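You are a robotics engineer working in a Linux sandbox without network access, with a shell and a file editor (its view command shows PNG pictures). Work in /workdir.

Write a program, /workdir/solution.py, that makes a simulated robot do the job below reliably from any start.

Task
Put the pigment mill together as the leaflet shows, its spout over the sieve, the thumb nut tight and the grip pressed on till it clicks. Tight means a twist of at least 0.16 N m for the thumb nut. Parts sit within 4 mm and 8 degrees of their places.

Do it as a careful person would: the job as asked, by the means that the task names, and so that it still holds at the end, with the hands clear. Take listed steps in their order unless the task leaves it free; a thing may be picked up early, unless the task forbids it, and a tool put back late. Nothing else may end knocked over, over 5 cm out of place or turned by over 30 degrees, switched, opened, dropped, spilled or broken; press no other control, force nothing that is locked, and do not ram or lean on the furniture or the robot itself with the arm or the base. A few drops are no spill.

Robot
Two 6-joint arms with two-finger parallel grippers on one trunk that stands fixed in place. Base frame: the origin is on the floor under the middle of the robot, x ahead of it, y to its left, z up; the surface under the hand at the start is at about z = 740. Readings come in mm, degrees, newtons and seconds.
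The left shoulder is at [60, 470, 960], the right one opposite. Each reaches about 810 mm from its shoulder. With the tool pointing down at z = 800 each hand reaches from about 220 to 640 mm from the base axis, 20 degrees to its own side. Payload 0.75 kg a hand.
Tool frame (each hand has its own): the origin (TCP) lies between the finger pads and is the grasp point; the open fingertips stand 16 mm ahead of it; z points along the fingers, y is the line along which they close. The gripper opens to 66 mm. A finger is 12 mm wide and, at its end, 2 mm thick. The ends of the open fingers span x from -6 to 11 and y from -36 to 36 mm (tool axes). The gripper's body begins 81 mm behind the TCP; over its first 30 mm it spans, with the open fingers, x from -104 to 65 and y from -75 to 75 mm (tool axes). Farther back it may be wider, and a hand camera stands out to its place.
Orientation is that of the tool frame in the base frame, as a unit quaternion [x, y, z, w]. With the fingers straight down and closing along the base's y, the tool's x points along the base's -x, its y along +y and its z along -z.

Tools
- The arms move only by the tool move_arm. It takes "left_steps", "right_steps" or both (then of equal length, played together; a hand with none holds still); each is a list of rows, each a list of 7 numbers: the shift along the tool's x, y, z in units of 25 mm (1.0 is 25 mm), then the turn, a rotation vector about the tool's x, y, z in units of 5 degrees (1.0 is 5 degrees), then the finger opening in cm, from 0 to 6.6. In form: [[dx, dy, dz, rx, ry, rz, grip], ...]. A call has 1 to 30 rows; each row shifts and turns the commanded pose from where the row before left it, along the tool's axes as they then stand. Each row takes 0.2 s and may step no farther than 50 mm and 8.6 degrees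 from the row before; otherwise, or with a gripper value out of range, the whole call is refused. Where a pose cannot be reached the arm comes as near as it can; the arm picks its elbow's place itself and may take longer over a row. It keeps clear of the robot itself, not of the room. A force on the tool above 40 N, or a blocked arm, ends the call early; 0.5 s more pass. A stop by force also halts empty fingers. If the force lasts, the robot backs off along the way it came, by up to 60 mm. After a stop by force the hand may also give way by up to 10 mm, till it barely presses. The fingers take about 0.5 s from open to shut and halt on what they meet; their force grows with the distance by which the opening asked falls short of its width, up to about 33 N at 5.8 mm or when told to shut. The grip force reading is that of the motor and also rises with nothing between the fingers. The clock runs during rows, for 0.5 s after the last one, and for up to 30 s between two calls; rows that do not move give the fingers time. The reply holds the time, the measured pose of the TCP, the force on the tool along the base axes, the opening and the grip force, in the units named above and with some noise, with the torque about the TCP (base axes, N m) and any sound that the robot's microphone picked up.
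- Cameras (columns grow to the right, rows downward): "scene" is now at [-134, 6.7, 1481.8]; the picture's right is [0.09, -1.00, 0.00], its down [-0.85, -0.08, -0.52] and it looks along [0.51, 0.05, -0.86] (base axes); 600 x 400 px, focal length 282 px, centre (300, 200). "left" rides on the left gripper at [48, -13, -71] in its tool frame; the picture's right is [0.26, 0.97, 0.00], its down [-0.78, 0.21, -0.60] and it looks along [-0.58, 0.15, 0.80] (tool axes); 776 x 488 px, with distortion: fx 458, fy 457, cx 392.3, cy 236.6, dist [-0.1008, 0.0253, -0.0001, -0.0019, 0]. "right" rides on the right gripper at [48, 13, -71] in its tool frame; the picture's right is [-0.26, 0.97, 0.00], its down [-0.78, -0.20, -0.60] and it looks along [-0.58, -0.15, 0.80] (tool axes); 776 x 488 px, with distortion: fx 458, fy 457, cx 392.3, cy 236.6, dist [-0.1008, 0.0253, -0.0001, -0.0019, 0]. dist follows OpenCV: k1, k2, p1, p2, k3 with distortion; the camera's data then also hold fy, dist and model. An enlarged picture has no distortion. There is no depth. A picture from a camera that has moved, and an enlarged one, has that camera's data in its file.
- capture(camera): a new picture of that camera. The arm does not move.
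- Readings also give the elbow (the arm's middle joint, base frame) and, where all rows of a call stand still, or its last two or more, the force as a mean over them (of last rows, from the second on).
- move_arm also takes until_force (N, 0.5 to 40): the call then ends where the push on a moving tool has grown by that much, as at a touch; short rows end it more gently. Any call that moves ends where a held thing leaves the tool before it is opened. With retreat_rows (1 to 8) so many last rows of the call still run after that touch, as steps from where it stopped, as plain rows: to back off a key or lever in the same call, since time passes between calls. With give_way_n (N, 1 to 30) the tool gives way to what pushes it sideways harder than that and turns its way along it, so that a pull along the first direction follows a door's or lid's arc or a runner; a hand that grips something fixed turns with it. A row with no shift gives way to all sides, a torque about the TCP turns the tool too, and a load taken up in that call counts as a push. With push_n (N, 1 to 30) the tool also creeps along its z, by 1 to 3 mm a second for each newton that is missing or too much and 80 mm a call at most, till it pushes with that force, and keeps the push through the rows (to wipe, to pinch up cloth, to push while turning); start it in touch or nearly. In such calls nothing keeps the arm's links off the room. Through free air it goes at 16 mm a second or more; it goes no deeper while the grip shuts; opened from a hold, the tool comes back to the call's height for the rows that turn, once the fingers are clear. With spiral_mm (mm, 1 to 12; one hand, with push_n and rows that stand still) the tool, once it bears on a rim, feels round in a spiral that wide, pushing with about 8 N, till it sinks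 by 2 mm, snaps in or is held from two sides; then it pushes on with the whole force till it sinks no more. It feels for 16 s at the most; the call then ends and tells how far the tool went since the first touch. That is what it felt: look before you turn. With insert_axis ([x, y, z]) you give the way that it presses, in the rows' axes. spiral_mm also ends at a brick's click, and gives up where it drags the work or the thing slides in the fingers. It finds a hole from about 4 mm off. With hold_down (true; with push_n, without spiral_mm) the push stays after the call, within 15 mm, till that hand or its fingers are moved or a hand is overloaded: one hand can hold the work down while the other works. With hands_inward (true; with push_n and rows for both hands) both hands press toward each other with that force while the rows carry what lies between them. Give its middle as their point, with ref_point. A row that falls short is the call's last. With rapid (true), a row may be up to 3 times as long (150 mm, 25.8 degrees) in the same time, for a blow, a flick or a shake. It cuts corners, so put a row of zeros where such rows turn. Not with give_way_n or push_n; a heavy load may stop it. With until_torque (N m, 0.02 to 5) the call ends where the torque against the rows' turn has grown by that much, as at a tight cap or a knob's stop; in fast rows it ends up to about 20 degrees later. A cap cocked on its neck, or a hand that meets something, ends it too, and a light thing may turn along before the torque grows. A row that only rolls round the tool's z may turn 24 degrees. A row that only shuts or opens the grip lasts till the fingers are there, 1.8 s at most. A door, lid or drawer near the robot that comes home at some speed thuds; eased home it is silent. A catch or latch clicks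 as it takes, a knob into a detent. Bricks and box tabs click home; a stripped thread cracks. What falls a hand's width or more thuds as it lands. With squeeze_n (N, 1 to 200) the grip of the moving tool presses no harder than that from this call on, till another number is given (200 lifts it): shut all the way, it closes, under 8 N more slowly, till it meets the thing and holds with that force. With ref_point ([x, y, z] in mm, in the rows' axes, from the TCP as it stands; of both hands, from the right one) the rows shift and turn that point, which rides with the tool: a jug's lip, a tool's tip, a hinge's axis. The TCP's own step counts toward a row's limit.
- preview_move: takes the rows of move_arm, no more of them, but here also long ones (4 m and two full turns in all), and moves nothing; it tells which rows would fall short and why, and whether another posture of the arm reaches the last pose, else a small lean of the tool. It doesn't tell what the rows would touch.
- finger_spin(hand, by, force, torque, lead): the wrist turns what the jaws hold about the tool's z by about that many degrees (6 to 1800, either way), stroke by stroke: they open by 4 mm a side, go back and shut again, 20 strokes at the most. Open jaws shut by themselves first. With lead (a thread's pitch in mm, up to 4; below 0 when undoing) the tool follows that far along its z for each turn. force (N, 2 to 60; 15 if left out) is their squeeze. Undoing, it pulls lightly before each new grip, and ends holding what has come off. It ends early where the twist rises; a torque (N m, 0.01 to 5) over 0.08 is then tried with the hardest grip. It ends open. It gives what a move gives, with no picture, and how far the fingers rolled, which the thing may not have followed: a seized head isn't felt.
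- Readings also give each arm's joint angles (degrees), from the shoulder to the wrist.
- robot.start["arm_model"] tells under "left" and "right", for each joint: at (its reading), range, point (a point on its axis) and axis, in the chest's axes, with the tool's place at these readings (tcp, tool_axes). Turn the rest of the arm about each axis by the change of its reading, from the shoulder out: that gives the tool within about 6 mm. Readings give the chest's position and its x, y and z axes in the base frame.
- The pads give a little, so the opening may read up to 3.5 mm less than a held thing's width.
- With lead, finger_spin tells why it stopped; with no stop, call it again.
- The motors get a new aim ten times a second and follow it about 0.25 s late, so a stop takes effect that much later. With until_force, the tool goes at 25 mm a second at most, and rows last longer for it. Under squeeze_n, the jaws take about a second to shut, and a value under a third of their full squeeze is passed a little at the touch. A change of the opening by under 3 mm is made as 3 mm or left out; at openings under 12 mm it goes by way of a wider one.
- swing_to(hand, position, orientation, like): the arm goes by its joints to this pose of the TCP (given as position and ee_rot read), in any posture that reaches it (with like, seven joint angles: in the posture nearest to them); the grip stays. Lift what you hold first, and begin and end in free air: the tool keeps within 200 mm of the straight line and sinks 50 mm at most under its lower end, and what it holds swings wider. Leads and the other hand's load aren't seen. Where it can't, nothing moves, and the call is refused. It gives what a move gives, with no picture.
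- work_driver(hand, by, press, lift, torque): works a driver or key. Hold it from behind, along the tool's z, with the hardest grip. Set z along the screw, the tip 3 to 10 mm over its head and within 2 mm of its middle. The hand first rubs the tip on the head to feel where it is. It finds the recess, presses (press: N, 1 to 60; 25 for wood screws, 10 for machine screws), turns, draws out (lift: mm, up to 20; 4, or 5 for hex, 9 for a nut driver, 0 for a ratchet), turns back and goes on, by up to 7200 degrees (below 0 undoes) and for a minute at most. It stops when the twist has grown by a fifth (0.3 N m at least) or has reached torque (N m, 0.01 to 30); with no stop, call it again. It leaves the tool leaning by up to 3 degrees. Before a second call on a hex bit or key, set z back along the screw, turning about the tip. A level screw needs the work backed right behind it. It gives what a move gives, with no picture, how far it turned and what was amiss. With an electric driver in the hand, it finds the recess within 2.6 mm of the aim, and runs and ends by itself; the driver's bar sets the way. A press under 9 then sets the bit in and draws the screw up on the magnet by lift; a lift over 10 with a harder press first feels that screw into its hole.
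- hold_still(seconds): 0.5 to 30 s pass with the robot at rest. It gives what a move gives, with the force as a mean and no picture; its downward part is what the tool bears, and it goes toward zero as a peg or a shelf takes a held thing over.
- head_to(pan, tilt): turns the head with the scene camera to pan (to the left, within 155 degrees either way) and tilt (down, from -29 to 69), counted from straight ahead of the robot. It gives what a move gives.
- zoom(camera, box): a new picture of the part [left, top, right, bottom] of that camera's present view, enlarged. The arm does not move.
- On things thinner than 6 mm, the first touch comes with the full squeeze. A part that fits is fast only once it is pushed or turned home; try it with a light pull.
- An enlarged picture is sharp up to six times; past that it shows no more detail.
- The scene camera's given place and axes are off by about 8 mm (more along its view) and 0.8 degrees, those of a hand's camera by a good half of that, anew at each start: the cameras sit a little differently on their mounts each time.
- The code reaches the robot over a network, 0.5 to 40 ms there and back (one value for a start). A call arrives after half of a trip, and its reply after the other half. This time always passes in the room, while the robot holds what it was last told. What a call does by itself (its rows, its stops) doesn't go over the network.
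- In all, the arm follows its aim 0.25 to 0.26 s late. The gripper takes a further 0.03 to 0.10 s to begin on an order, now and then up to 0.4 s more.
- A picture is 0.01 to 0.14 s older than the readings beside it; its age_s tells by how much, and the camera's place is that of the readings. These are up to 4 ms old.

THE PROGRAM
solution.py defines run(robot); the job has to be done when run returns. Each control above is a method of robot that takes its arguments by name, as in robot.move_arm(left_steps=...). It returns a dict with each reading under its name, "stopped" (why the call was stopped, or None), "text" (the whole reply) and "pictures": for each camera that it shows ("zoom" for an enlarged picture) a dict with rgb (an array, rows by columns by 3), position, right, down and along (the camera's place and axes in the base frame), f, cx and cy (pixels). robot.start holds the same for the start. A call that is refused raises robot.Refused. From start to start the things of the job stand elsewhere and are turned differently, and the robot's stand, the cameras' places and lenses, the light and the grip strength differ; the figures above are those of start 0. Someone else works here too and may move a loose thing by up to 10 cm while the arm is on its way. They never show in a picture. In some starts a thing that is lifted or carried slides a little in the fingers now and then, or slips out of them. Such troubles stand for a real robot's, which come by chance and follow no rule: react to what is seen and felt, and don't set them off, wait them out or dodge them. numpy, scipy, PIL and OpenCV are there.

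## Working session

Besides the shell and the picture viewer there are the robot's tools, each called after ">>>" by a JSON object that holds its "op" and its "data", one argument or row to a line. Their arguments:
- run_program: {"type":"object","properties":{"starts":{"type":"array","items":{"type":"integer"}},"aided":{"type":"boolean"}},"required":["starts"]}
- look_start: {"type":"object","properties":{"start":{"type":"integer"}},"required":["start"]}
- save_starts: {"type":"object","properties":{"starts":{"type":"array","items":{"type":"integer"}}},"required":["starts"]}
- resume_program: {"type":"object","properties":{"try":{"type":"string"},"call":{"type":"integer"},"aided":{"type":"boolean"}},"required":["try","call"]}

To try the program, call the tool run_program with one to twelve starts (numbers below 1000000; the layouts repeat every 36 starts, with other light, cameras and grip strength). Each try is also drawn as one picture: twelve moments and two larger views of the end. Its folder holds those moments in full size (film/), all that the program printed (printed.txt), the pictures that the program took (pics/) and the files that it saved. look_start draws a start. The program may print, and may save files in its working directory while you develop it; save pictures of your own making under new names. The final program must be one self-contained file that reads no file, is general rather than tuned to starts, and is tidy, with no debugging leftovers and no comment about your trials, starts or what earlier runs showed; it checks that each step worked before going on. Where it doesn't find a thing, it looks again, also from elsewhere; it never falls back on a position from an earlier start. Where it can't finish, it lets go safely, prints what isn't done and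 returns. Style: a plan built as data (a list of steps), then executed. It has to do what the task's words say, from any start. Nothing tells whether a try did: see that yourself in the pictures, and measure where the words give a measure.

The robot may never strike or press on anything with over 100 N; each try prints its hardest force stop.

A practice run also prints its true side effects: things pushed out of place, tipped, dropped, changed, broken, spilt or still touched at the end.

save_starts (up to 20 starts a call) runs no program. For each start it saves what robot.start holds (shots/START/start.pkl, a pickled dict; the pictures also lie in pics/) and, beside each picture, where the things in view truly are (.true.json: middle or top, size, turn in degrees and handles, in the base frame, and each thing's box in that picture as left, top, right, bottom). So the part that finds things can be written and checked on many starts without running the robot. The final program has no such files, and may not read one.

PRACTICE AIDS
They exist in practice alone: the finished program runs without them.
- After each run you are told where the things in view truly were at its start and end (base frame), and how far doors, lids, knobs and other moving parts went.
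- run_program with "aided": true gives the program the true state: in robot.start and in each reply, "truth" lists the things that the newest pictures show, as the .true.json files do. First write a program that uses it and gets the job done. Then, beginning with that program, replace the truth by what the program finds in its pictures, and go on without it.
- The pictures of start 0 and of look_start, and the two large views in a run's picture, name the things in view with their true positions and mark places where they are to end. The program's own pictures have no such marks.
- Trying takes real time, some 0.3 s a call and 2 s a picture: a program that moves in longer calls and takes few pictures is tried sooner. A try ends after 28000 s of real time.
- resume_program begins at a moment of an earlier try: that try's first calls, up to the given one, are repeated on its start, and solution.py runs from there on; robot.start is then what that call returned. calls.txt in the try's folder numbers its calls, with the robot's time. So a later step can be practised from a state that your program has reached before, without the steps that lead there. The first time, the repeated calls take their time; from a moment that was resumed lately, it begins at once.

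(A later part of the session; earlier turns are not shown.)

```bash
cd /workdir && cat src/e_plan.py
```

```text
# ----------------------------------------------------------------------------
# Planning: grasps, places to look from and ways that touch nothing
# ----------------------------------------------------------------------------

BACK_OFF = 55.0
LIFT = 35.0
DETOUR = 4.0


def clearance(points, radii, things, cap=30.0):
    """For each set of points with radii, the least room between them and the things."""
    least = np.full(len(points), cap)
    low, high = (points - radii[:, None]).min(1) - cap, (points + radii[:, None]).max(1) + cap
    for thing in things:
        corners = apply(thing.world, thing.shape.corners)
        first, last = corners.min(0), corners.max(0)
        sets = np.flatnonzero(((low < last) & (high > first)).all(1))
        outside = np.maximum(first - points[sets], points[sets] - last).max(2) - radii
        rows, columns = np.nonzero(outside < least[sets, None])
        if len(rows):
            room = thing.shape.clearance(apply(inv(thing.world), points[sets[rows], columns])) - radii[columns]
            np.minimum.at(least, sets[rows], room)
    return least


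def opening_for(width):
    return np.minimum(width + 20, WIDE_OPEN)


class Station:
    """A pose in which a part can be taken or left, with what each grasp costs there."""

    def __init__(self, bench, part, T, rises, floor, turn=0.0):
        self.bench, self.part, self.T, self.rises = bench, part, T, rises
        self.costs, self.checked = {}, set()
        self.tools = T @ part.grasps
        for arm in bench.arms:
            corners = arm.tool.shape.corners
            lowest = (self.tools[:, 2, :3] @ corners.T).min(1) + self.tools[:, 2, 3]
            tilt = np.degrees(np.arccos(np.clip(-self.tools[:, 2, 2], -1, 1)))
            usable = np.flatnonzero((lowest > floor + 7) & (tilt < 100))
            tools = self.tools[usable]
            ends = [tools, tools @ shift(z=-BACK_OFF), lifted(tools, rises[-1])] + [T @ rz(turn) @ inv(T) @ tools] * bool(turn)
            q = np.array([arm.joints_for(tools) for tools in ends])
            self.costs[arm] = np.full(len(self.tools), np.inf)
            self.costs[arm][usable] = (strain(q).max(0) + 0.6 * (tilt[usable] / 45) ** 2 + 3 * np.abs(self.tools[usable, 2, 1])
                                       + np.where(np.ptp(q, axis=0).max(1) > 40 + 2 * abs(turn), np.inf, 0))

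    def check(self, arm):
        """Adds the cost of coming near other things."""
        self.checked.add(arm)
        others = self.bench.obstacles(self.part)
        here = Frame(self.T, shape=self.part.shape)
        width = self.part.widths[0]
        sweeps = [(shift(z=-back), 0, opening_for(width), others + [here]) for back in (0, 15, 35, BACK_OFF)]
        sweeps += [(np.eye(4), rise, width, others) for rise in self.rises]
        costs, room = self.costs[arm], np.full(len(self.tools), np.inf)
        for back, rise, opening, things in sweeps:
            left = np.flatnonzero((costs < 12) & (room > 0))
            if len(left):
                q = arm.joints_for(lifted(self.tools[left] @ back, rise))
                room[left] = np.minimum(room[left], clearance(*arm.feelers(q, opening), things, cap=5.0))
        self.costs[arm] = np.where((costs < 12) & (room > 0), costs + 2 * (1 - np.minimum(room, 5) / 5) ** 2, np.inf)

    def by_kind(self, arm):
        least = np.full(self.part.kinds.max() + 1, np.inf)
        np.minimum.at(least, self.part.kinds, self.costs[arm])
        return least

    def best(self, arm, kind):
        return np.where(self.part.kinds == kind, self.costs[arm], np.inf).argmin()


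def best_leg(start, end):
    """(cost, arm, kind of grasp) for taking a part from one station to another."""
    options = []
    for arm in start.costs:
        total = start.by_kind(arm) + end.by_kind(arm)
        options.append((total.min(), arm, total.argmin()))
    return min(options, key=lambda option: option[0])


def best_route(routes):
    """The cheapest of these lists of stations, as (cost, stations, legs)."""
    while True:
        legs = [[best_leg(a, b) for a, b in zip(route, route[1:])] for route in routes]
        costs = [sum(leg[0] for leg in own) + DETOUR * (len(own) - 1) for own in legs]
        i = int(np.argmin(costs))
        unchecked = [(station, leg[1]) for j, leg in enumerate(legs[i]) for station in routes[i][j:j + 2]
                     if leg[1] not in station.checked]
        if not unchecked or not np.isfinite(costs[i]):
            return costs[i], routes[i], legs[i]
        station, arm = unchecked[0]
        station.check(arm)
        routes = [route for route, cost in zip(routes, costs) if np.isfinite(cost)]


class Bench:
    """What is known of the work place."""

    def __init__(self, link):
        self.link, self.arms, self.parts = link, link.arms, mill_parts()
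        self.stand = Frame(np.eye(4), shape=stand_shape())
        self.board = Frame(np.eye(4), shape=board_shape())
        self.brackets = Frame(np.eye(4), self.board, bracket_shape())
        table = Shape().solid(box(150, 1100, -1200, 1200, 600, TABLE_HEIGHT))
        self.deck = Frame(np.eye(4), shape=Shape().solid(box(-400, 200, -580, 580, 600, 835)))
        self.fixtures = [Frame(np.eye(4), shape=table), self.deck]
        self.random = np.random.default_rng(0)

    def other(self, arm):
        return self.arms[arm is self.arms[0]]

    def obstacles(self, *without):
        return self.fixtures + [part for part in self.parts.values() if part.found and part not in without]

    def solids(self):
        """All that can hide something from a camera."""
        parts = [part for part in self.parts.values() if part.found]
        return [self.stand, self.board, *parts, *self.arms[0].bodies(), *self.arms[1].bodies()]

    def seat(self, part):
        """Where the part is to end, going by the part that locates it."""
        base = self.parts.get(part.base)
        if base is not None and base.seated:
            return base.world @ inv(base.seat) @ part.seat
        return self.stand.world @ part.seat

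    def height(self, part):
        return (inv(self.seat(part)) @ part.world)[2, 3]

    def offset(self, part):
        """How far a part is off its seat: (mm, degrees)."""
        miss = gap(part.world, part.nearest(self.seat(part)))
        return norm(miss[:3]), norm(miss[3:])

    def over_seat(self, part):
        return norm((self.seat(part)[:3, 3] - part.centre)[:2]) < 20 and self.height(part) > -10

    def rise(self, part):
        """How far a part has to be lifted to be free."""
        return max(part.clear + 12 - self.height(part), 5) if self.over_seat(part) else LIFT

    def set_seated(self, part):
        """Takes the part to be on its seat, turned as it was last seen."""
        seat = self.stand.world @ part.seat
        yaw = wrap(twist(inv(seat) @ part.world), part.symmetry) if part.symmetry else 0
        part.T, part.parent, part.seated = (self.seat(part) if part.name == "grip" else seat @ rz(yaw)), None, True

    def free_spots(self, part, count=10):
        """Points on the board where the part can be put down for a new grip."""
        low, high = BOARD.min(0) + part.radius + 15, BOARD.max(0) - part.radius - 15
        grid = np.stack(np.meshgrid(np.arange(low[0], high[0], 20), np.linspace(low[1], high[1], 10)), -1).reshape(-1, 2)
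        spots = apply(self.board.world, at_height(grid, 0))
        things = [thing for thing in self.obstacles(part)[2:] if thing is not self.board]
        room = clearance(spots[:, None] + 4 * UP, np.array([part.radius]), things, cap=70.0)
        chosen = []
        for i in np.argsort(norm(spots - self.stand.world[:3, 3], axis=1) / 25 - room):
            if room[i] > 12 and all(norm(spots[i] - other) > 75 for other in chosen):
                chosen.append(spots[i])
        return chosen[:count]

    def stages(self, part, lying, every):
        """Poses on the board, with the part upright or on its side, at every 30 degrees of this much turn."""
        posture = ry(90) @ pose(-part.middle) if lying else np.eye(4)
        posture = lifted(posture, -apply(posture, part.shape.corners)[:, 2].min())
        return [pose(spot) @ rz(yaw) @ posture for spot in self.free_spots(part) for yaw in range(0, max(every, 1), 30)]

    def easiest(self, arm, tools, costs, opening, things):
        """The cost and index of the best of these tool poses that can be reached from above."""
        ends = [arm.joints_for(lifted(tools, rise)) for rise in (0, LIFT)]
        costs = costs + np.maximum(*map(strain, ends))
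        for i in np.argsort(costs)[:np.isfinite(costs).sum()]:
            if clearance(*arm.feelers(ends[0][i], opening), things, cap=2.0)[0] > 0:
                return costs[i], i
        return np.inf, 0

    def resting_place(self, arm):
        """Where an arm can put down what it holds."""
        part = arm.held
        upright, lying = (np.array(self.stages(part, lying, 360)) for lying in (False, True))
        lying = np.array([T @ rz(twist(inv(T) @ part.world) + roll) for T in lying for roll in (-45, 0, 45)])
        places = np.vstack([upright, lying])
        costs = np.repeat([1, 0] if part.name == "grip" else [0, 20], [len(upright), len(lying)]) + norm(places[:, :3, 3] - part.centre, axis=1) / 100
        cost, i = self.easiest(arm, places @ inv(part.T), costs, opening_for(part.widths[0]), self.obstacles(part))
        if not np.isfinite(cost):
            raise Trouble(f"no place to put the {part.name} down")
        return places[i]

    def best_press(self, part):
        """The arm, and its pose in the part's frame, for pressing on the part's top with shut fingers."""
        turns = list(itertools.product(range(0, 360, 15), range(-50, 51, 10)))
        touches = np.array([shift(z=part.height) @ tool_turn(azimuth, tilt) @ shift(-2 - 5 * np.sign(tilt), 0, -16) for azimuth, tilt in turns])
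        costs = (np.array(turns)[:, 1] / 25) ** 2
        cost, i, arm = min(((*self.easiest(arm, part.world @ touches, costs, 0, self.obstacles(part)), arm) for arm in self.arms),
                           key=lambda option: option[0])
        if not np.isfinite(cost):
            raise Trouble(f"no hand can press on the {part.name}")
        return arm, touches[i]

    def route(self, part, turn):
        """The best way to bring a part to its seat and turn it there, directly or by way of the board: (stations, legs)."""
        here = Station(self, part, part.world, (self.rise(part),), TABLE_HEIGHT)
        seats = [Station(self, part, self.seat(part) @ rz(yaw), (part.clear / 2, part.clear + 10), TABLE_HEIGHT + BOARD_THICKNESS, turn)
                 for yaw in ((0, 10, 20) if turn else (0,))]
        direct = [[here, seat] for seat in seats]
        best = best_route(direct)
        if best[0] > DETOUR + 1:
            lying = part.name == "grip" or lean(part.world) > 130
            stages = [Station(self, part, T, (LIFT,), TABLE_HEIGHT + BOARD_THICKNESS)
                      for T in self.stages(part, lying, 360 if lying else part.symmetry)]
            best = best_route(direct + [[here, stage, seat] for stage in stages for seat in seats])
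        if not np.isfinite(best[0]):
            raise Trouble(f"no grip takes the {part.name} to its place")
        log('route', part.name, round(best[0], 2), [(round(c, 2), a.name) for c, a, k in best[2]], [s.T[:3, 3] for s in best[1]])  #DEV
        return best[1:]

    def turnable(self, arm, part, tools):
        """Which of a row of tool poses, a few degrees apart round the part, the arm can pass through."""
        q = arm.joints_for(tools)
        good = (strain(q) < 2.6) & (np.abs(np.diff(q, axis=0, prepend=q[:1])).max(1) < 14)
        if good.any():
            good[good] = clearance(*arm.feelers(q[good], opening_for(part.widths[0])), self.obstacles(part), cap=3.0) > 2
        return good

    def best_stroke(self, part, handy):
        """The arm, the grasp to begin with and the angle of the longest clockwise stroke for a part on the spindle."""
        strokes, foot = [], lifted(self.seat(part), THREAD_START / 2)
        for arm, tilt in itertools.product(self.arms, np.arange(-45, 61, 3.75)):
            grasps = np.array([part.grasp(azimuth, tilt) for azimuth in range(720, 0, -5)])
            ends = np.flatnonzero(np.diff(np.r_[0, self.turnable(arm, part, foot @ grasps), 0])).reshape(-1, 2)
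            strokes += [(arm, grasps[first], 5.0 * (last - 1 - first)) for first, last in ends]
        arm, grasp, angle = max(strokes, key=lambda s: s[2] * (1.15 if s[0] is handy else 1), default=(None, None, 0))
        if angle < 25:
            raise Trouble(f"no hand can turn the {part.name}")
        return arm, grasp, min(angle, 210.0)

    def viewpoints(self, arm, target, distances, tilts, margin, extra=()):
        """Postures that show the target just beyond the fingers: joint angles and lines of sight."""
        eye, sight = arm.camera.T[:3, 3], unit((-0.44, -0.11 * arm.side, 0.89))
        tools = np.array([pose(target) @ tool_turn(azimuth, tilt) @ pose(-eye - sight * distance)
                          for azimuth in range(0, 360, 15) for tilt in tilts for distance in distances])
        q = arm.joints_for(tools)
        keep = strain(q) < 2
        if keep.any():
            keep[keep] = clearance(*arm.feelers(q[keep], WIDE_OPEN), self.obstacles() + list(extra), cap=margin + 1.0) > margin
        return q[keep], tools[keep, :3, :3] @ sight

    def way(self, arm, goal, margin):
        """Joint postures that lead the arm, with what it holds, to the goal."""
        things = self.obstacles(arm.held) + self.other(arm).bodies()
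        load = None if arm.held is None else apply(arm.held.T, arm.held.shape.corners)
        opening = max(arm.width, arm.opening)
        ends = np.array([arm.q, goal])
        tips = arm.tool_at(ends)[:, :3, 3]

        def room(q):
            return clearance(*arm.feelers(q, opening, load), things, cap=margin + 1.0)

        slack = room(ends) - 1

        def free(q):
            away = norm(arm.tool_at(q)[:, None, :3, 3] - tips, axis=2)
            return room(q) >= np.minimum((slack + 0.15 * away).min(1), margin)

        def open_between(a, b):
            return free(np.linspace(a, b, int(np.abs(a - b) @ (9, 8, 7, 4, 4, 2) / 22) + 3)).all()

        if open_between(*ends):
            return [goal]
        raised = np.array([arm.joints_for(lifted(arm.tool_at(q), rise)) for q in ends for rise in (30, 70, 130, 200)])
        blends = ends[0] + self.random.uniform(-0.1, 1.1, (70, 1)) * (ends[1] - ends[0])
        scatter = self.random.normal((0, -10, -5, 0, 0, 0), (12, 10, 12, 12, 14, 15), (70, 6))
        nodes = np.clip(np.vstack([raised, blends + scatter, PARKED]), LOWEST, HIGHEST)
        nodes = np.vstack([ends, nodes[free(nodes)]])
        places = arm.tool_at(nodes)[:, :3, 3]
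        lengths = norm(places[:, None] - places, axis=2) + 1.5 * norm(nodes[:, None] - nodes, axis=2) + 60
        known = set()
        for _ in range(250):
            before = dijkstra(lengths, indices=1, return_predecessors=True)[1]
            if before[0] < 0:
                break
            chain = [0]
            while chain[-1] != 1:
                chain.append(before[chain[-1]])
            for a, b in zip(chain, chain[1:]):
                if (a, b) not in known and not open_between(nodes[a], nodes[b]):
                    lengths[a, b] = lengths[b, a] = 0
                    break
                known.add((a, b))
            else:
                return list(nodes[chain[1:]])
        raise Trouble(f"no free way for the {arm.name} arm")

    def travel(self, arm, goal, margin=18.0):
        arm.trim = np.eye(4)
        if not within_reach(goal):
            raise Trouble(f"the {arm.name} arm cannot reach that")
        if np.abs(goal - arm.q).max() > 1.5:
            arm.run(self.way(arm, goal, margin), pace=1.0 if arm.held is None else 0.7)

    def reach(self, arm, tool):
        arm.trim = np.eye(4)
        self.travel(arm, arm.joints_for(tool))

    def park(self, arm):
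        if np.abs(arm.q - PARKED).max() > 3:
            self.travel(arm, PARKED, margin=30.0)
            arm.take_stock()
```

```bash
cd /workdir && cat src/f_find.py
```

```text
# ----------------------------------------------------------------------------
# Finding the stand and the parts
# ----------------------------------------------------------------------------


SURROUNDS = 135.0


class Search:
    """Looks for loose parts in one view: for patches that stand out from the wood, then for the parts' edges there."""

    CELL = 2.5

    def __init__(self, bench, view):
        self.bench, self.view, self.eye = bench, view, view.frame.world[:3, 3]
        lines = (np.arange(low - SURROUNDS, high + SURROUNDS, self.CELL) for low, high in zip(BOARD.min(0), BOARD.max(0)))
        grid = np.insert(np.stack(np.meshgrid(*lines), -1), 2, 8, -1)
        self.points = apply(bench.board.world, grid)
        pixels = view.pixels(self.points)
        self.tones, self.seen = view.sample(view.tones, pixels), view.inside(pixels)
        beyond = (np.abs(grid[..., :2] - BOARD.mean(0)) - np.ptp(BOARD, axis=0) / 2).max(-1)
        grain = median_filter(self.tones[:, ::4], size=(1, 31, 1)).repeat(4, 1)[:, :grid.shape[1]]
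        oddness = (((self.tones - grain) / (0.2, 0.04, 0.06)) ** 2).sum(-1)
        self.oddness = oddness / (1 + oddness)
        self.odds = self.seen * self.odds_at(self.points)
        near = self.seen & (beyond < 40)
        bare = (self.tones - (ground(grid) < 0)[..., None] * TABLE_TONE)[near][::7]
        bare = bare[visible_from(self.eye, self.points[near][::7], self.screens())]
        self.board_tone = np.median(bare, axis=0) if len(bare) else np.median(view.tones[::9, ::9], axis=(0, 1)) - TABLE_TONE

    def odds_at(self, points):
        """Less than one behind the board, where the leaflet shows pictures of the parts."""
        x, y, _ = np.moveaxis(apply(inv(self.bench.board.world), points), -1, 0)
        return 1 - np.interp(y, (125, 165), (0, 0.5)) * (np.abs(x - 30) < 230)

    def screens(self, part=None):
        return [thing for thing in self.bench.solids() + [self.bench.deck, self.bench.brackets] if thing not in (part, self.bench.board)]

    def likeness(self, tones, part):
        """How much more like the part than like the board or the table these tones are, from 0 to 1."""
        def like(tone, spread):
            return np.exp(-0.5 * (((tones - self.board_tone - tone) / spread) ** 2).sum(-1))

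        own = like(TONES[part.name], (0.55 if part.name in SHINE else 0.38, 0.045, 0.07) + np.abs(TONES[part.name]) * (0, 0.12, 0.15))
        return own / (own + 2 * like(0, (0.5, 0.028, 0.04)) + 2 * like(TABLE_TONE, (0.5, 0.03, 0.06)) + 0.1)

    def blobs(self, part, count):
        """The points at which a patch of the part's size stands out most, the more so if it has its colour."""
        like = self.likeness(self.tones, part) * (0.5 + self.oddness) + self.oddness * (0.7 if part.name in SHINE else 0.1)
        like = np.float32(like * self.odds)
        some = np.nonzero(like > 0.05)
        like[some] *= visible_from(self.eye, self.points[some], self.screens(part))
        size = int((max(part.girth, part.height / 2) + 4) / self.CELL)
        disc = cv2.getStructuringElement(cv2.MORPH_ELLIPSE, (2 * size + 1,) * 2)
        contrast = cv2.filter2D(cv2.GaussianBlur(like, (0, 0), 1.5), -1, disc / disc.sum()) - 0.8 * cv2.GaussianBlur(like, (0, 0), 1.8 * size)
        peaks = contrast >= cv2.dilate(contrast, disc)
        peaks &= contrast > 0.025
        return self.points[peaks][np.argsort(-contrast[peaks])[:count]]

    def postures(self, part, point, step):
        """The ways in which a part may lie at a point, each with a handicap for being unusual."""
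        rolls = part.name == "grip"
        upright = [(rz(yaw), 0.05 * rolls) for yaw in range(0, max(part.symmetry, 1), step)]
        if part.on_mill:
            tipped = [(turn(15 * hinge) @ R, 0.03) for R, _ in upright[::3] for hinge in at_height(polygon(1, 6), 0)]
            return [(R, 0.0) for R, _ in upright] + tipped
        lying = [(rz(yaw) @ rx(90), 0.04 * (not rolls)) for yaw in range(0, 360, 18)]
        postures = upright + lying + [(R @ rx(180), 0.07) for R, _ in upright]
        steepest = np.degrees(np.arcsin(min(BOARD_THICKNESS / part.girth, 0.7)))
        board = self.bench.board.world
        for axis, side in itertools.product((0, 1), (-1, 1)):
            if abs(side * apply(inv(board), point)[axis] - (side * BOARD[:, axis]).max()) < max(part.radius, part.height) + 15:
                hinge = np.cross(UP, board[:3, axis] * side) * steepest
                postures += [(turn(hinge * share) @ R, 0.01) for R, _ in (lying if rolls else upright) for share in (0.5, 0.85)]
        return postures

    def let_rest(self, part):
        """Moves a part along the line of sight till it lies on the ground, or over its seat if it is on the mill."""
        ray = part.centre - self.eye
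        if part.on_mill:
            off = (self.bench.seat(part)[:3, 3] - part.centre)[:2]
            part.T = pose(ray * (off @ ray[:2]) / (ray[:2] @ ray[:2] + 0.01 * ray @ ray)) @ part.T
            return
        moves = np.outer(np.arange(-50, 50, 0.7), ray / ray[2])
        points = apply(inv(self.bench.board.world), apply(part.T, part.shape.skin) + moves[:, None])
        part.T = pose(moves[((points[..., 2] - ground(points)).min(1) > -0.7).argmax()]) @ part.T

    def shown(self, part, points):
        """The tones at those of the points that are in view."""
        pixels = self.view.pixels(points)
        keep = self.view.inside(pixels) & visible_from(self.eye, points, self.screens(part))
        return self.view.sample(self.view.tones, pixels[:, None])[keep, 0]

    def share_in_view(self, part):
        return len(self.shown(part, apply(part.world, part.shape.skin))) / len(part.shape.skin)

    def refine(self, part):
        """Refines a part's pose; returns how well its edges and its colour match."""
        view, things = self.view, self.screens(part) + [self.bench.board]
        coarse = view.f[0] / norm(part.centre - self.eye) * np.array([4, 2.5, 1.5])
        fit([(view, part)], {part: (3, 3, 3, 5, 5, 5)}, things, coarse.round(), most=200)
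        self.let_rest(part)
        edges = fit([(view, part)], {part: (2, 2, 0.5, 2, 2, 2)}, things, (3, 2), most=200)[0][0]
        skin = apply(part.T, part.shape.skin)
        middle, rim = skin.mean(0), skin[ConvexHull(view.pixels(skin), qhull_options="QJ").vertices]
        inner, outer = self.shown(part, middle + 0.8 * (skin - middle)), self.shown(part, middle + 1.35 * (rim - middle))
        if len(inner) < 0.25 * len(skin) or not len(outer) or (part.on_mill and self.bench.height(part) < -4):
            return 0.0
        colour = self.likeness(inner, part).mean() - max(self.likeness(outer, part).mean() - 0.3, 0)
        DEV['judge'] = np.array([edges, colour, len(inner) / len(skin)])  #DEV
        return edges * min(0.4 + SHINE.get(part.name, 0) + 1.2 * colour, 1) * min(0.7 + 0.5 * len(inner) / len(skin), 1)

    def match_near(self, part, point, reach):
        """The best (score, pose) for a part whose middle is within reach mm of a point."""
        view, things, trials, results = self.view, self.screens(part), [], [(0.0, part.T)]
        pixel, pixels = view.pixels(point), reach * view.f[0] / norm(point - self.eye)
        for R, handicap in self.postures(part, point, 15 if reach > 5 else 5):
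            part.T = pose(point) @ R @ pose(-part.middle)
            for score, _, offset in matches(view, part, things, pixels, step=4 if reach > 5 else 2):
                trials.append((score - handicap, handicap, pose(level_point(view, pixel + offset, point[2]) - point) @ part.T))
        for _, handicap, T in sorted(trials, key=lambda trial: -trial[0])[:5]:
            part.T = T
            self.let_rest(part)
            score = self.refine(part) * self.odds_at(part.centre) ** 0.35 - handicap
            results.append((score * 0.8 ** sum(norm(part.centre - place) < 15 for place in part.missed_at), part.T))
            DEV.setdefault('res', []).append((results[-1][0], DEV.get('judge'), part.T))  #DEV
        return max(results, key=lambda result: result[0])

    def find(self, part, on_mill=False):
        """Looks for a part all over the view, and on the mill if it may be there."""
        known, results = part.T, [(0.0, part.T, False)]
        part.on_mill = on_mill
        for height in sorted({0, part.entry, part.clear}) if on_mill else ():
            results.append((*self.match_near(part, apply(self.bench.seat(part), part.middle + height * UP), 14), True))
        part.on_mill = False
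        for point in self.blobs(part, 8):
            if max(result[0] for result in results) < 0.7:
                results.append((*self.match_near(part, point, 6 + 0.7 * part.radius), False))
        score, T, part.on_mill = max(results, key=lambda result: result[0])
        if score > 0.4:
            score, T = max((score, T), self.match_near(part, apply(T, part.middle), 4), key=lambda result: result[0])
        part.found = score > 0.5
        part.T = T if part.found else known
        DEV['score'] = score  #DEV
        log('find', part.name, round(score, 2), part.centre, lean(part.T).round(), 'mill' * part.on_mill)  #DEV

    def confirm(self, part):
        """Whether a part still lies about where it was, or is hidden there."""
        known = part.T
        if self.share_in_view(part) < 0.6:
            return True
        score, moved = self.refine(part), gap(known @ pose(part.middle), part.T @ pose(part.middle))
        log('confirm', part.name, round(score, 2), moved) if score < 0.6 or norm(moved[:3]) > 4 else None  #DEV
        if score < 0.55 or (norm(moved[:3]) < 4 and norm(moved[3:]) < 15):
            part.T = known
        return score >= 0.55


class Lookout:
    """Uses the head's camera to find the stand and the loose parts."""

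    TILE = np.array([99, 66])

    def __init__(self, bench):
        self.bench, self.link, self.eye, self.wide = bench, bench.link, None, None

    def turn_head(self, pan, tilt):
        self.link.call("head_to", pan=float(pan), tilt=float(tilt))
        picture = self.link.picture("scene")
        self.eye = Frame(camera_pose(picture))
        self.wide = View(picture, self.eye)

    def enlarged(self, points):
        """A view of these points, pieced together from enlarged pictures."""
        pixels = self.wide.pixels(points)
        counts = np.minimum(np.ceil(np.ptp(pixels, axis=0) / self.TILE), self.wide.size // self.TILE).astype(int)
        corner = np.clip(np.round((pixels.min(0) + pixels.max(0) - counts * self.TILE) / 2), 0, self.wide.size - counts * self.TILE)
        tiles = [[self.link.picture("scene", np.r_[corner + self.TILE * (i, j), corner + self.TILE * (i + 1, j + 1)])
                  for i in range(counts[0])] for j in range(counts[1])]
        picture = {**tiles[0][0], "rgb": np.vstack([np.hstack([tile["rgb"] for tile in row]) for row in tiles])}
        return View(picture, self.eye)

    def work_area(self):
        edge = BOARD + np.sign(BOARD) * SURROUNDS
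        return apply(self.bench.board.world, np.vstack([at_height(edge, -BOARD_THICKNESS), at_height(edge, 30), (0, 0, 200)]))

    def guess_stand(self, view, yaws):
        """The likeliest poses of the board with the stand on it."""
        board, stand = self.bench.board, self.bench.stand
        height, guesses = TABLE_HEIGHT + BOARD_THICKNESS, []
        for x, y, yaw in itertools.product((400, 500, 600, 700), range(-300, 301, 100), yaws):
            board.T = stand.T = shift(x, y, height) @ rz(yaw)
            origin = view.pixels(stand.T[:3, 3])
            reach = norm(view.pixels(stand.T[:3, 3] + (0, 65, 0)) - origin)
            scores = sum(share * slide(view, *outline(view, body, (), 3, 120)[1:], reach, 2)
                         for body, share in ((stand, 0.4), (self.bench.brackets, 0.4), (board, 0.2)))
            score, offset = best_shifts(scores, 2, 1)[0]
            guesses.append((score, pose(level_point(view, origin + offset, height)) @ rz(yaw)))
        return [T for _, T in sorted(guesses, key=lambda guess: -guess[0])[:3]]

    def fit_stand(self, view, reaches, depths=(0,)):
        """Corrects the head camera's pose by the stand and the board; returns how well they match."""
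        bench, start, results = self.bench, self.eye.T, []
        bodies = [bench.stand, bench.brackets, bench.board]
        for depth in depths:
            self.eye.T = pose(depth * unit(bench.stand.T[:3, 3] - start[:3, 3])) @ start
            scores = fit([(view, body) for body in bodies], {self.eye: (15, 2.5)}, bodies, reaches, most=250)
            results.append((np.mean([score for score, _ in scores]), self.eye.T))
        score, self.eye.T = max(results, key=lambda result: result[0])
        log('fit_stand', np.array([r[0] for r in results]))  #DEV
        return score

    def find_stand(self):
        bench = self.bench
        for pan, tilt, spread in ((0, 50, 10), (0, 44, 40), (15, 50, 40), (-15, 50, 40)):
            self.turn_head(pan, tilt)
            told = self.eye.T
            corners = self.wide.pixels(box(300, 750, -550, 550, 750, 850))
            view = View(self.link.picture("scene", np.clip(np.r_[corners.min(0), corners.max(0)], 0, np.tile(self.wide.size, 2))), self.eye)
            for T in self.guess_stand(view, -90 + np.arange(-spread, spread + 1, 5)):
                bench.board.T, bench.stand.T, self.eye.T = T, T, told
                self.fit_stand(view, (8, 6, 4, 3, 2), depths=range(-45, 46, 15))
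                close = self.enlarged(self.work_area())
                score = self.fit_stand(close, (10, 8, 6, 4, 2, 2), depths=(-8, 0, 8))
                dev_draw('stand', close, [bench.stand, bench.brackets, bench.board], (), (score,))  #DEV
                if score > 0.55:
                    self.anchor(told)
                    bench.fixtures += [bench.board, bench.brackets, bench.stand, Frame(np.eye(4), bench.board, keep_out_shape())]
                    return
        raise Trouble("the stand was not found")

    def anchor(self, told):
        """Moves the camera and the stand together, level, to agree with the line that the camera is said to look along."""
        step = gap(self.eye.T, told)
        step[:3] -= 0.9 * told[:3, 2] * step[2] / told[2, 2]
        move = nudge(self.eye.T, step * (1, 1, 0, 0, 0, 0.5)) @ inv(self.eye.T)
        for frame in (self.eye, self.bench.board, self.bench.stand):
            frame.T = move @ frame.T
        log('stand', self.bench.stand.T[:3, 3], heading(self.bench.stand.T[:3, 0]), 'eye', gap(told, self.eye.T))  #DEV

    def find_parts(self, wanted=None):
        """Looks again for each loose part that is not where it was. The wanted one may have dropped onto the mill."""
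        search = Search(self.bench, self.enlarged(self.work_area()))
        loose = sorted((part for part in self.bench.parts.values() if not part.seated), key=lambda part: -part.radius)
        for part in loose:
            part.found = part.found and search.confirm(part)
        for part in loose:
            if not part.found:
                search.find(part, on_mill=part is wanted)
        dev_draw('parts', search.view, [part for part in loose if part.found], ())  #DEV
```

>>> {"op": "run_program", "data": {
  "starts": [37,38,40,42],
  "aided": true
}}

```text
start 37: the program ran to its end; ended at 937 s after 521 calls; force stops 0; side effects: mill pan on the floor; picture: runs/023_start37/film.png
truly, at the start (base frame, mm): china cup middle [513.0, -335.0, 769.0], turned 41.0 degrees; brass sieve middle [421.0, -208.0, 762.0], turned -89.0 degrees; copper pan middle [619.0, 307.0, 763.0], turned -90.0 degrees; grey bed stone middle [511.0, 328.0, 768.0], turned 132.0 degrees; red runner stone middle [463.0, 174.0, 769.0], turned 55.0 degrees; crank arm middle [639.0, -253.0, 780.0], turned -90.0 degrees; brass collar middle [712.0, 279.0, 747.0], turned 80.0 degrees; thumb nut middle [493.0, -151.0, 760.0], turned 60.0 degrees; wooden grip middle [413.0, -266.0, 765.0], turned 8.0 degrees; mill work board middle [544.0, 5.0, 751.0], turned -90.0 degrees; mill stand middle [574.0, 0.0, 835.0], turned -90.0 degrees
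truly, at the end (base frame, mm): china cup middle [576.0, -48.0, 781.0], turned 129.0 degrees; brass sieve middle [577.0, -47.0, 801.0], turned 45.0 degrees; grey bed stone middle [511.0, 328.0, 768.0], turned 132.0 degrees; red runner stone middle [463.0, 174.0, 769.0], turned 55.0 degrees; crank arm middle [640.0, -253.0, 780.0], turned -90.0 degrees; brass collar middle [712.0, 279.0, 747.0], turned 80.0 degrees; thumb nut middle [494.0, -151.0, 760.0], turned 60.0 degrees; wooden grip middle [413.0, -260.0, 765.0], turned 87.0 degrees
Could not put the pan on the post, its spout over the sieve: the pan does not go on.
Could not put the pan on the post, its spout over the sieve: the pan is nowhere to be seen.
Could not put the pan on the post, its spout over the sieve: the pan is nowhere to be seen.
Could not put the pan on the post, its spout over the sieve: the pan is nowhere to be seen.
Could not put the pan on the post, its spout over the sieve: the pan is nowhere to be seen.
Could not put the pan on the post, its spout over the sieve: the pan is nowhere to be seen.
Not done: put the pan on the post, its spout over the sieve; put the bed stone on the post; put the runner stone on the bed stone; put the crank on the runner stone; put the collar on the crank; screw the thumb nut tight; press the grip on till it clicks; take the hands away.

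start 38: the program ran to its end; ended at 1066 s after 629 calls; force stops 0; side effects: none; picture: runs/023_start38/film.png
truly, at the start (base frame, mm): china cup middle [380.0, -162.0, 769.0], turned -105.0 degrees; brass sieve middle [333.0, -89.0, 758.0], turned -87.0 degrees; copper pan middle [601.0, 373.0, 763.0], turned 158.0 degrees; grey bed stone middle [407.0, 337.0, 768.0], turned -175.0 degrees; red runner stone middle [468.0, 420.0, 765.0], turned 98.0 degrees; crank arm middle [589.0, -253.0, 780.0], turned -90.0 degrees; brass collar middle [413.0, 240.0, 759.0], turned -107.0 degrees; thumb nut middle [451.0, -269.0, 760.0], turned 36.0 degrees; wooden grip middle [444.0, -149.0, 765.0], turned 160.0 degrees; mill work board middle [494.0, 5.0, 751.0], turned -90.0 degrees; mill stand middle [524.0, 0.0, 835.0], turned -90.0 degrees; blue work t-shirt middle [532.0, 552.0, 784.0], its own corners (two of the hem, then the upper outer ends) [[626.0, 560.0, 744.0], [522.0, 533.0, 742.0], [613.0, 681.0, 752.0], [601.0, 493.0, 741.0]], the middle of its top edge [422.0, 584.0, 744.0], 12% lying open
truly, at the end (base frame, mm): china cup middle [526.0, -48.0, 781.0], turned 2.0 degrees; brass sieve middle [527.0, -47.0, 801.0], turned 125.0 degrees; copper pan middle [526.0, 26.0, 833.0], turned -89.0 degrees; grey bed stone middle [525.0, 39.0, 843.0], turned 90.0 degrees; red runner stone middle [525.0, 39.0, 876.0], turned 0.0 degrees; crank arm middle [526.0, 56.0, 901.0], turned -91.0 degrees; brass collar middle [525.0, 39.0, 902.0], turned 143.0 degrees; thumb nut middle [525.0, 39.0, 917.0], turned -144.0 degrees; wooden grip middle [526.0, 118.0, 920.0], turned 164.0 degrees
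The mill is put together.

start 40: the program ran to its end; ended at 940 s after 696 calls; force stops 0; side effects: none; picture: runs/023_start40/film.png
truly, at the start (base frame, mm): china cup middle [332.0, -371.0, 769.0], turned -118.0 degrees; brass sieve middle [466.0, -256.0, 762.0], turned -75.0 degrees; copper pan middle [600.0, 337.0, 763.0], turned -171.0 degrees; grey bed stone middle [545.0, 145.0, 768.0], turned -165.0 degrees; red runner stone middle [409.0, 143.0, 769.0], turned 0.0 degrees; crank arm middle [539.0, -253.0, 780.0], turned -90.0 degrees; brass collar middle [423.0, 239.0, 759.0], turned 1.0 degrees; thumb nut middle [465.0, -325.0, 760.0], turned -104.0 degrees; wooden grip middle [646.0, -309.0, 753.0], turned 148.0 degrees; mill stand middle [474.0, 0.0, 835.0], turned -90.0 degrees; mill work board middle [444.0, 5.0, 751.0], turned -90.0 degrees
truly, at the end (base frame, mm): china cup middle [476.0, -48.0, 781.0], turned 153.0 degrees; brass sieve middle [477.0, -48.0, 801.0], turned -29.0 degrees; copper pan middle [476.0, 26.0, 833.0], turned -90.0 degrees; grey bed stone middle [476.0, 39.0, 843.0], turned 179.0 degrees; red runner stone middle [476.0, 39.0, 876.0], turned 89.0 degrees; crank arm middle [476.0, 55.0, 901.0], turned -91.0 degrees; brass collar middle [476.0, 40.0, 902.0], turned 162.0 degrees; thumb nut middle [475.0, 40.0, 917.0], turned 131.0 degrees; wooden grip middle [646.0, -309.0, 753.0], turned 148.0 degrees; blue work t-shirt middle [482.0, 552.0, 784.0], its own corners (two of the hem, then the upper outer ends) [[576.0, 560.0, 744.0], [472.0, 533.0, 742.0], [563.0, 681.0, 752.0], [551.0, 493.0, 741.0]], the middle of its top edge [372.0, 584.0, 744.0], 12% lying open
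Could not put the bed stone on the post: the bed stone is not where it was.
Could not put the bed stone on the post: the left arm was stopped: stopped in row 10 (left hand): the held thing left the tool; the commanded pose is now the measured one.
Could not screw the thumb nut tight: the right arm was stopped: stopped in row 9 (right hand): the held thing left the tool; the commanded pose is now the measured one.
Could not press the grip on till it clicks: no grip takes the grip to its place.
Could not press the grip on till it clicks: no grip takes the grip to its place.
Could not press the grip on till it clicks: no grip takes the grip to its place.
Could not press the grip on till it clicks: no grip takes the grip to its place.
Could not press the grip on till it clicks: no grip takes the grip to its place.
Could not press the grip on till it clicks: no grip takes the grip to its place.
Not done: press the grip on till it clicks; take the hands away.

start 42: the program ran to its end; ended at 858 s after 580 calls; force stops 0; side effects: mill pan on the floor; picture: runs/023_start42/film.png
truly, at the start (base frame, mm): china cup middle [368.0, -339.0, 769.0], turned -113.0 degrees; brass sieve middle [656.0, -280.0, 758.0], turned -112.0 degrees; copper pan middle [624.0, 375.0, 763.0], turned -102.0 degrees; grey bed stone middle [452.0, 467.0, 765.0], turned 73.0 degrees; red runner stone middle [455.0, 297.0, 769.0], turned 110.0 degrees; crank arm middle [589.0, -203.0, 780.0], turned -90.0 degrees; brass collar middle [594.0, 232.0, 759.0], turned 7.0 degrees; thumb nut middle [439.0, -217.0, 760.0], turned 134.0 degrees; wooden grip middle [379.0, -30.0, 765.0], turned 21.0 degrees; mill stand middle [524.0, 50.0, 835.0], turned -90.0 degrees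; mill work board middle [494.0, 55.0, 751.0], turned -90.0 degrees
truly, at the end (base frame, mm): china cup middle [528.0, 1.0, 781.0], turned -23.0 degrees; brass sieve middle [528.0, 1.0, 801.0], turned -99.0 degrees; copper pan middle [202.0, 523.0, 11.0], turned -68.0 degrees; grey bed stone middle [455.0, 467.0, 765.0], turned 75.0 degrees; red runner stone middle [458.0, 296.0, 769.0], turned 110.0 degrees; crank arm middle [592.0, -205.0, 780.0], turned -90.0 degrees; brass collar middle [597.0, 231.0, 759.0], turned 7.0 degrees; thumb nut middle [442.0, -218.0, 760.0], turned 134.0 degrees; wooden grip middle [384.0, -37.0, 765.0], turned -59.0 degrees
Could not put the pan on the post, its spout over the sieve: the pan does not go on.
Could not put the pan on the post, its spout over the sieve: the pan is not where it was.
Could not put the pan on the post, its spout over the sieve: the pan is nowhere to be seen.
Could not put the pan on the post, its spout over the sieve: the pan is nowhere to be seen.
Could not put the pan on the post, its spout over the sieve: the pan is nowhere to be seen.
Could not put the pan on the post, its spout over the sieve: the pan is nowhere to be seen.
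Not done: put the pan on the post, its spout over the sieve; put the bed stone on the post; put the runner stone on the bed stone; put the crank on the runner stone; put the collar on the crank; screw the thumb nut tight; press the grip on till it clicks; take the hands away.
```

```bash
cd /workdir && ls runs | tail -5 && grep -v "#[0-9]* \(measure\|hand\|spot\|calib\)" runs/023_start37/log.txt | sed -n '/route pan/,$p' | cut -c1-260 | head -120
```

```text
022_start55
023_start37
023_start38
023_start40
023_start42
[158 247s 349] route pan 5.09 [(np.float64(5.09), 'left')] [array([621.9 , 311.39, 751.36]), array([574.51,  31.03, 822.3 ])]
[158 247s 349]  grasp left z [ 0.49 -0.51 -0.71] -> [ 0.49 -0.51 -0.71] q [  2.24  49.92  80.38  64.01  32.52 -94.3 ] [ 33.84  49.18  65.89  21.5   22.47 -28.39]
[160 253s 367]    true [-267.   45.   11.] yaw 0 tilt 0 | mine [-268.3    44.1    12.81] yaw 0.6 tilt 0.3
[162 255s 390]    true [-267.   45.   11.] yaw 0 tilt 0 | mine [-268.2    43.86   12.87] yaw 0.2 tilt 0.4
[163 257s 392]   settle [-0.16 -2.57  0.04 -0.17 -0.08 -0.51]
[164 258s 394]   settle [-0.31 -1.39  0.   -0.03  0.07 -0.1 ]
[165 260s 397] width 3.4
[168 268s 410] watch 2.27 hidden 0.17 sight [ 0.96  0.14 -0.24] dist 210.0
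[172 276s 421]  align [ 2.18  1.08 -7.24  0.28  0.74  0.62] surprise [-3.5  -0.49 -1.13 -0.33 -0.3  -0.43] true [ 14.   3. 195.] yaw 0 tilt 1 | mine [ 13.88  -2.46 195.5 ] yaw -0.6 tilt 0.8
[173 278s 423]   settle [-1.65 -2.11  0.29 -0.02  0.28 -0.37]
[174 279s 425]   settle [-0.51 -0.71 -0.45  0.02  0.14  0.05]
[176 279s 426]  align [-0.41 -1.   -0.18  0.18  0.23 -0.07] surprise [-0.11  0.26 -0.21 -0.15 -0.09  0.13] true [ 12.   6. 188.] yaw 0 tilt 0 | mine [ 11.82   0.38 188.42] yaw 0.1 tilt 0.3
[179 282s 433]  align [ 1.26  2.83 -2.83 -0.13  0.02  0.09] surprise [ 0.68 -1.42  0.69  0.11  0.29  0.31] true [ 14.   4. 118.] yaw 0 tilt 0 | mine [ 15.71  -1.27 119.  ] yaw -0.1 tilt 0.1
[180 284s 436]   settle [ 0.16 -0.78  1.2  -0.31  0.11  0.08]
[181 286s 439]   settle [-0.   -1.58  1.89 -0.43 -0.06  0.06]
[183 286s 440]  align [ 0.47 -1.32  1.77 -0.24 -0.1   0.14] surprise [-0.41 -0.46  0.37 -0.19  0.04 -0.08] true [ 10.   5. 113.] yaw 0 tilt 0 | mine [ 11.58  -0.49 114.37] yaw -0.1 tilt 0.3
[184 287s 443]   settle [ 0.53  0.42  0.89  0.05 -0.   -0.23]
[186 287s 445]  align [ 0.33  0.57  1.18  0.   -0.1  -0.23] surprise [ 0.04 -0.01 -0.32  0.05  0.1  -0.  ] true [ 12.   5. 114.] yaw 0 tilt 1 | mine [ 13.42  -0.26 115.02] yaw 0.2 tilt 0.1
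[187 289s 448]   lower 25.2 [-0.11 -2.34  4.89 -0.33 -0.41 -0.22]
[188 293s 459]   stirred [-0.33 -2.63  5.08 -0.16 -0.09 -0.29]
[189 294s 462]   lower 25.2 [-0.25 -2.6   4.93 -0.19  0.03 -0.05]
[190 299s 473]   stirred [-0.14 -2.12  4.86 -0.37 -0.33 -0.34]
[191 300s 475]   lower 24.2 [ 0.16 -2.28  5.49 -0.68 -0.29 -0.06]
[192 304s 486]   stirred [ 0.23 -2.64  5.85 -0.32 -0.1  -0.2 ]
[193 306s 489]   lower 23.2 [ 0.16 -3.03  6.52 -0.35 -0.17 -0.06]
[194 310s 499]   stirred [ 0.18 -1.74  6.69 -0.44 -0.38 -0.28]
[196 310s 501] height 29.892438120242446 (np.float64(31.323976367939036), np.float64(1.9094276625490147))
[199 313s 509]  align [-0.98  2.81 -1.88  1.37  0.8  -0.4 ] surprise [ 1.02 -0.09 -1.46  0.92 -1.24  0.41] true [ 14.   5. 118.] yaw 0 tilt 2 | mine [ 15.38   0.92 118.38] yaw 0.4 tilt 1.6
[200 315s 513]   settle [-0.53 -2.26 -1.41  0.02 -0.02 -0.15]
[201 316s 515]   settle [-0.29 -0.53 -2.55 -0.03  0.34 -0.07]
[203 316s 517]  align [-0.14 -0.23 -2.27 -0.04  0.26 -0.  ] surprise [-0.34 -0.27 -0.08  0.02  0.09 -0.07] true [ 11.   5. 117.] yaw 0 tilt 1 | mine [ 12.63   0.09 118.46] yaw 0.0 tilt 0.3
[204 318s 519]   lower 25.2 [ 0.12 -1.35  4.9  -0.49 -0.1  -0.1 ]
[205 322s 530]   stirred [ 0.96 -1.3   5.46 -0.53 -0.47  0.1 ]
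[206 323s 532]   lower 25.2 [ 1.09 -1.73  5.08 -0.49 -0.36  0.28]
[207 328s 543]   stirred [ 0.85 -1.06  5.46 -0.58 -0.46 -0.26]
[208 329s 545]   lower 24.2 [ 0.69 -1.03  5.76 -0.49 -0.21 -0.16]
[209 334s 557]   stirred [ 0.97 -2.39  6.51 -0.52 -0.46 -0.3 ]
[210 335s 560]   lower 23.2 [ 0.94 -2.81  6.3  -0.8  -0.38  0.3 ]
[211 339s 571]   stirred [ 1.37 -1.18  6.59 -0.62 -0.36  0.03]
[213 339s 573] height 29.789593354924136 (np.float64(31.129497648608012), np.float64(1.9213590710984236))
[216 342s 582]  align [-0.5   2.2  -1.34  0.87  0.41  0.07] surprise [ 0.89 -0.01 -1.45  1.1  -1.4   0.24] true [ 13.   5. 117.] yaw 0 tilt 1 | mine [ 14.88   0.41 117.74] yaw -0.1 tilt 1.0
[217 344s 586]   settle [ 0.29  0.28 -0.35  0.18  0.19  0.26]
[219 344s 588]  align [ 0.66  0.29 -0.31  0.18  0.11  0.39] surprise [-0.27 -0.08 -0.05  0.    0.08 -0.14] true [ 12.   4. 116.] yaw 0 tilt 1 | mine [ 13.11  -0.76 116.56] yaw -0.4 tilt 0.2
[220 346s 591]   lower 25.2 [ 0.44 -0.37  4.94 -0.46 -0.36 -0.05]
[221 350s 602]   stirred [ 0.49 -2.04  5.11 -0.24 -0.34 -0.3 ]
[222 352s 604]   lower 25.2 [ 0.59 -2.09  4.43 -0.56 -0.16  0.13]
[223 356s 616]   stirred [ 0.55 -1.23  4.93 -0.37 -0.3  -0.21]
[224 357s 618]   lower 24.2 [ 0.77 -1.42  5.57 -0.54 -0.4  -0.1 ]
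[225 362s 629]   stirred [ 0.79 -0.23  5.86 -0.33 -0.16 -0.05]
[226 363s 632]   lower 23.2 [ 0.95 -1.19  6.07 -0.57 -0.25 -0.03]
[227 367s 644]   stirred [ 1.08 -0.51  6.16 -0.47 -0.35 -0.09]
[229 367s 646] height 29.356919437278975 (np.float64(31.259225421245088), np.float64(1.88011592945445))
[232 370s 654]  align [-0.64  0.92  0.01  0.36  0.45  0.46] surprise [ 1.56  0.34 -2.14  1.28 -1.76  0.13] true [ 12.   4. 115.] yaw 0 tilt 1 | mine [ 13.7    0.45 116.27] yaw -0.5 tilt 0.6
[233 372s 659]   lower 25.2 [ 0.71 -1.58  3.99 -0.5  -0.21 -0.11]
[234 377s 670]   stirred [ 0.66 -2.49  4.8  -0.47 -0.35 -0.21]
[235 378s 673]   lower 25.2 [ 0.58 -2.78  4.55 -0.51 -0.25  0.08]
[236 382s 683]   stirred [ 0.96 -2.23  4.45 -0.33 -0.04 -0.4 ]
[237 383s 685]   lower 24.1 [ 0.95 -2.51  5.6  -0.33 -0.12 -0.2 ]
[238 388s 696]   stirred [ 0.97 -3.7   6.1  -0.48 -0.32 -0.36]
[239 389s 698]   lower 23.2 [ 0.94 -3.35  5.91 -0.78 -0.22 -0.16]
[240 394s 710]   stirred [ 1.12 -2.85  6.12 -0.56 -0.27 -0.23]
[242 394s 712] height 29.318103360059922 (np.float64(31.186262529604406), np.float64(2.1879571962366526))
[245 396s 720]  align [-0.36  2.19 -0.47  0.77 -0.17  0.18] surprise [ 0.63  0.03 -1.6   1.02 -1.35 -0.15] true [ 15.   5. 116.] yaw 0 tilt 1 | mine [ 14.89   0.36 116.84] yaw -0.2 tilt 0.8
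[246 398s 724]   settle [-0.53  0.99 -1.81  0.35  0.07  0.24]
[247 399s 725]   settle [-0.48  0.67 -2.81  0.35  0.12  0.2 ]
[249 399s 727]  align [-0.31  1.67 -2.78  0.43  0.07  0.19] surprise [-0.08 -0.97 -0.2  -0.07  0.04  0.01] true [ 14.   5. 118.] yaw 0 tilt 1 | mine [ 14.43   0.26 119.07] yaw -0.2 tilt 0.4
[250 401s 729]   settle [-0.51  1.29 -2.47  0.13  0.33  0.24]
[251 402s 731]   settle [-0.03  0.89  0.23  0.09 -0.02 -0.06]
[253 402s 733]  align [-0.12  1.2   0.19  0.07 -0.09 -0.05] surprise [ 0.06 -0.24 -0.03  0.02  0.07 -0.01] true [ 13.   5. 115.] yaw 0 tilt 1 | mine [ 14.04   0.15 116.03] yaw 0.0 tilt 0.1
[254 403s 736]   settle [-0.72  0.05  0.26 -0.07  0.02  0.5 ]
[255 405s 739]   lower 25.2 [ 0.95  0.6   3.62 -0.25 -0.1   0.  ]
[256 409s 750]   stirred [ 0.65 -4.04  4.77 -0.31 -0.31 -0.3 ]
[257 410s 753]   lower 25.2 [ 0.54 -1.82  4.9  -0.7  -0.23  0.03]
[258 415s 764]   stirred [ 0.96 -2.14  4.65 -0.37 -0.25 -0.26]
[259 416s 766]   lower 24.2 [ 0.81 -2.21  4.99 -0.52  0.04  0.27]
[260 420s 778]   stirred [ 0.94 -1.03  5.45 -0.48 -0.35 -0.12]
[261 422s 780]   lower 23.1 [ 1.17 -0.92  4.39 -0.51 -0.02  0.32]
[262 426s 792]   stirred [ 1.34 -1.71  6.24 -0.44 -0.26 -0.15]
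[264 426s 794] height 29.38641414084259 (np.float64(31.15028605770513), np.float64(1.951940281075454))
[265 429s 800] TROUBLE place (<<run_path>.Fitter object at 0x7f50217b5a90>, 'pan') the pan does not go on 
[275 446s 838] TROUBLE free_hands () too many indices for array: array is 2-dimensional, but 3 were indexed Traceback (most recent call last):
  File "solution.py", line 2064, in attempt
    action(*arguments)
    ~~~~~~^^^^^^^^^^^^
  File "solution.py", line 2049, in free_hands
    self.put_down(arm, bench.resting_place(arm))
                       ~~~~~~~~~~~~~~~~~~~^^^^^
  File "solution.py", line 1183, in resting_place
    costs = np.repeat([1, 0] if part.name == "grip" else [0, 20], [len(upright), len(lying)]) + norm(places[:, :3, 3] - part.centre, axis=1) / 100
                                                                                                     ~~~~~~^^^^^^^^^^
IndexError: too many indices for array: array is 2-dimensional, but 3 were indexed

[279 450s 843] TROUBLE free_hands () too many indices for array: array is 2-dimensional, but 3 were indexed Traceback (most recent call last):
  File "solution.py", line 2064, in attempt
    action(*arguments)
    ~~~~~~^^^^^^^^^^^^
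  File "solution.py", line 2049, in free_hands
    self.put_down(arm, bench.resting_place(arm))
                       ~~~~~~~~~~~~~~~~~~~^^^^^
  File "solution.py", line 1183, in resting_place
    costs = np.repeat([1, 0] if part.name == "grip" else [0, 20], [len(upright), len(lying)]) + norm(places[:, :3, 3] - part.centre, axis=1) / 100
                                                                                                     ~~~~~~^^^^^^^^^^
IndexError: too many indices for array: array is 2-dimensional, but 3 were indexed

[283 453s 848] TROUBLE free_hands () too many indices for array: array is 2-dimensional, but 3 were indexed Traceback (most recent call last):
  File "solution.py", line 2064, in attempt
    action(*arguments)
    ~~~~~~^^^^^^^^^^^^
  File "solution.py", line 2049, in free_hands
    self.put_down(arm, bench.resting_place(arm))
                       ~~~~~~~~~~~~~~~~~~~^^^^^
  File "solution.py", line 1183, in resting_place
    costs = np.repeat([1, 0] if part.name == "grip" else [0, 20], [len(upright), len(lying)]) + norm(places[:, :3, 3] - part.centre, axis=1) / 100
                                                                                                     ~~~~~~^^^^^^^^^^
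IndexError: too many indices for array: array is 2-dimensional, but 3 were indexed

[283 453s 848] CHECKPOINT trouble283 283
[294 461s 861] confirm pan 0.0 [ 41.69  50.36 -50.98   0.52   0.    -0.55]
[294 461s 864] find pan 0.0 [ 189.98  411.87 1105.05] 136.0 
[295 469s 871] REPLY move_arm None ['heard: thud']
```

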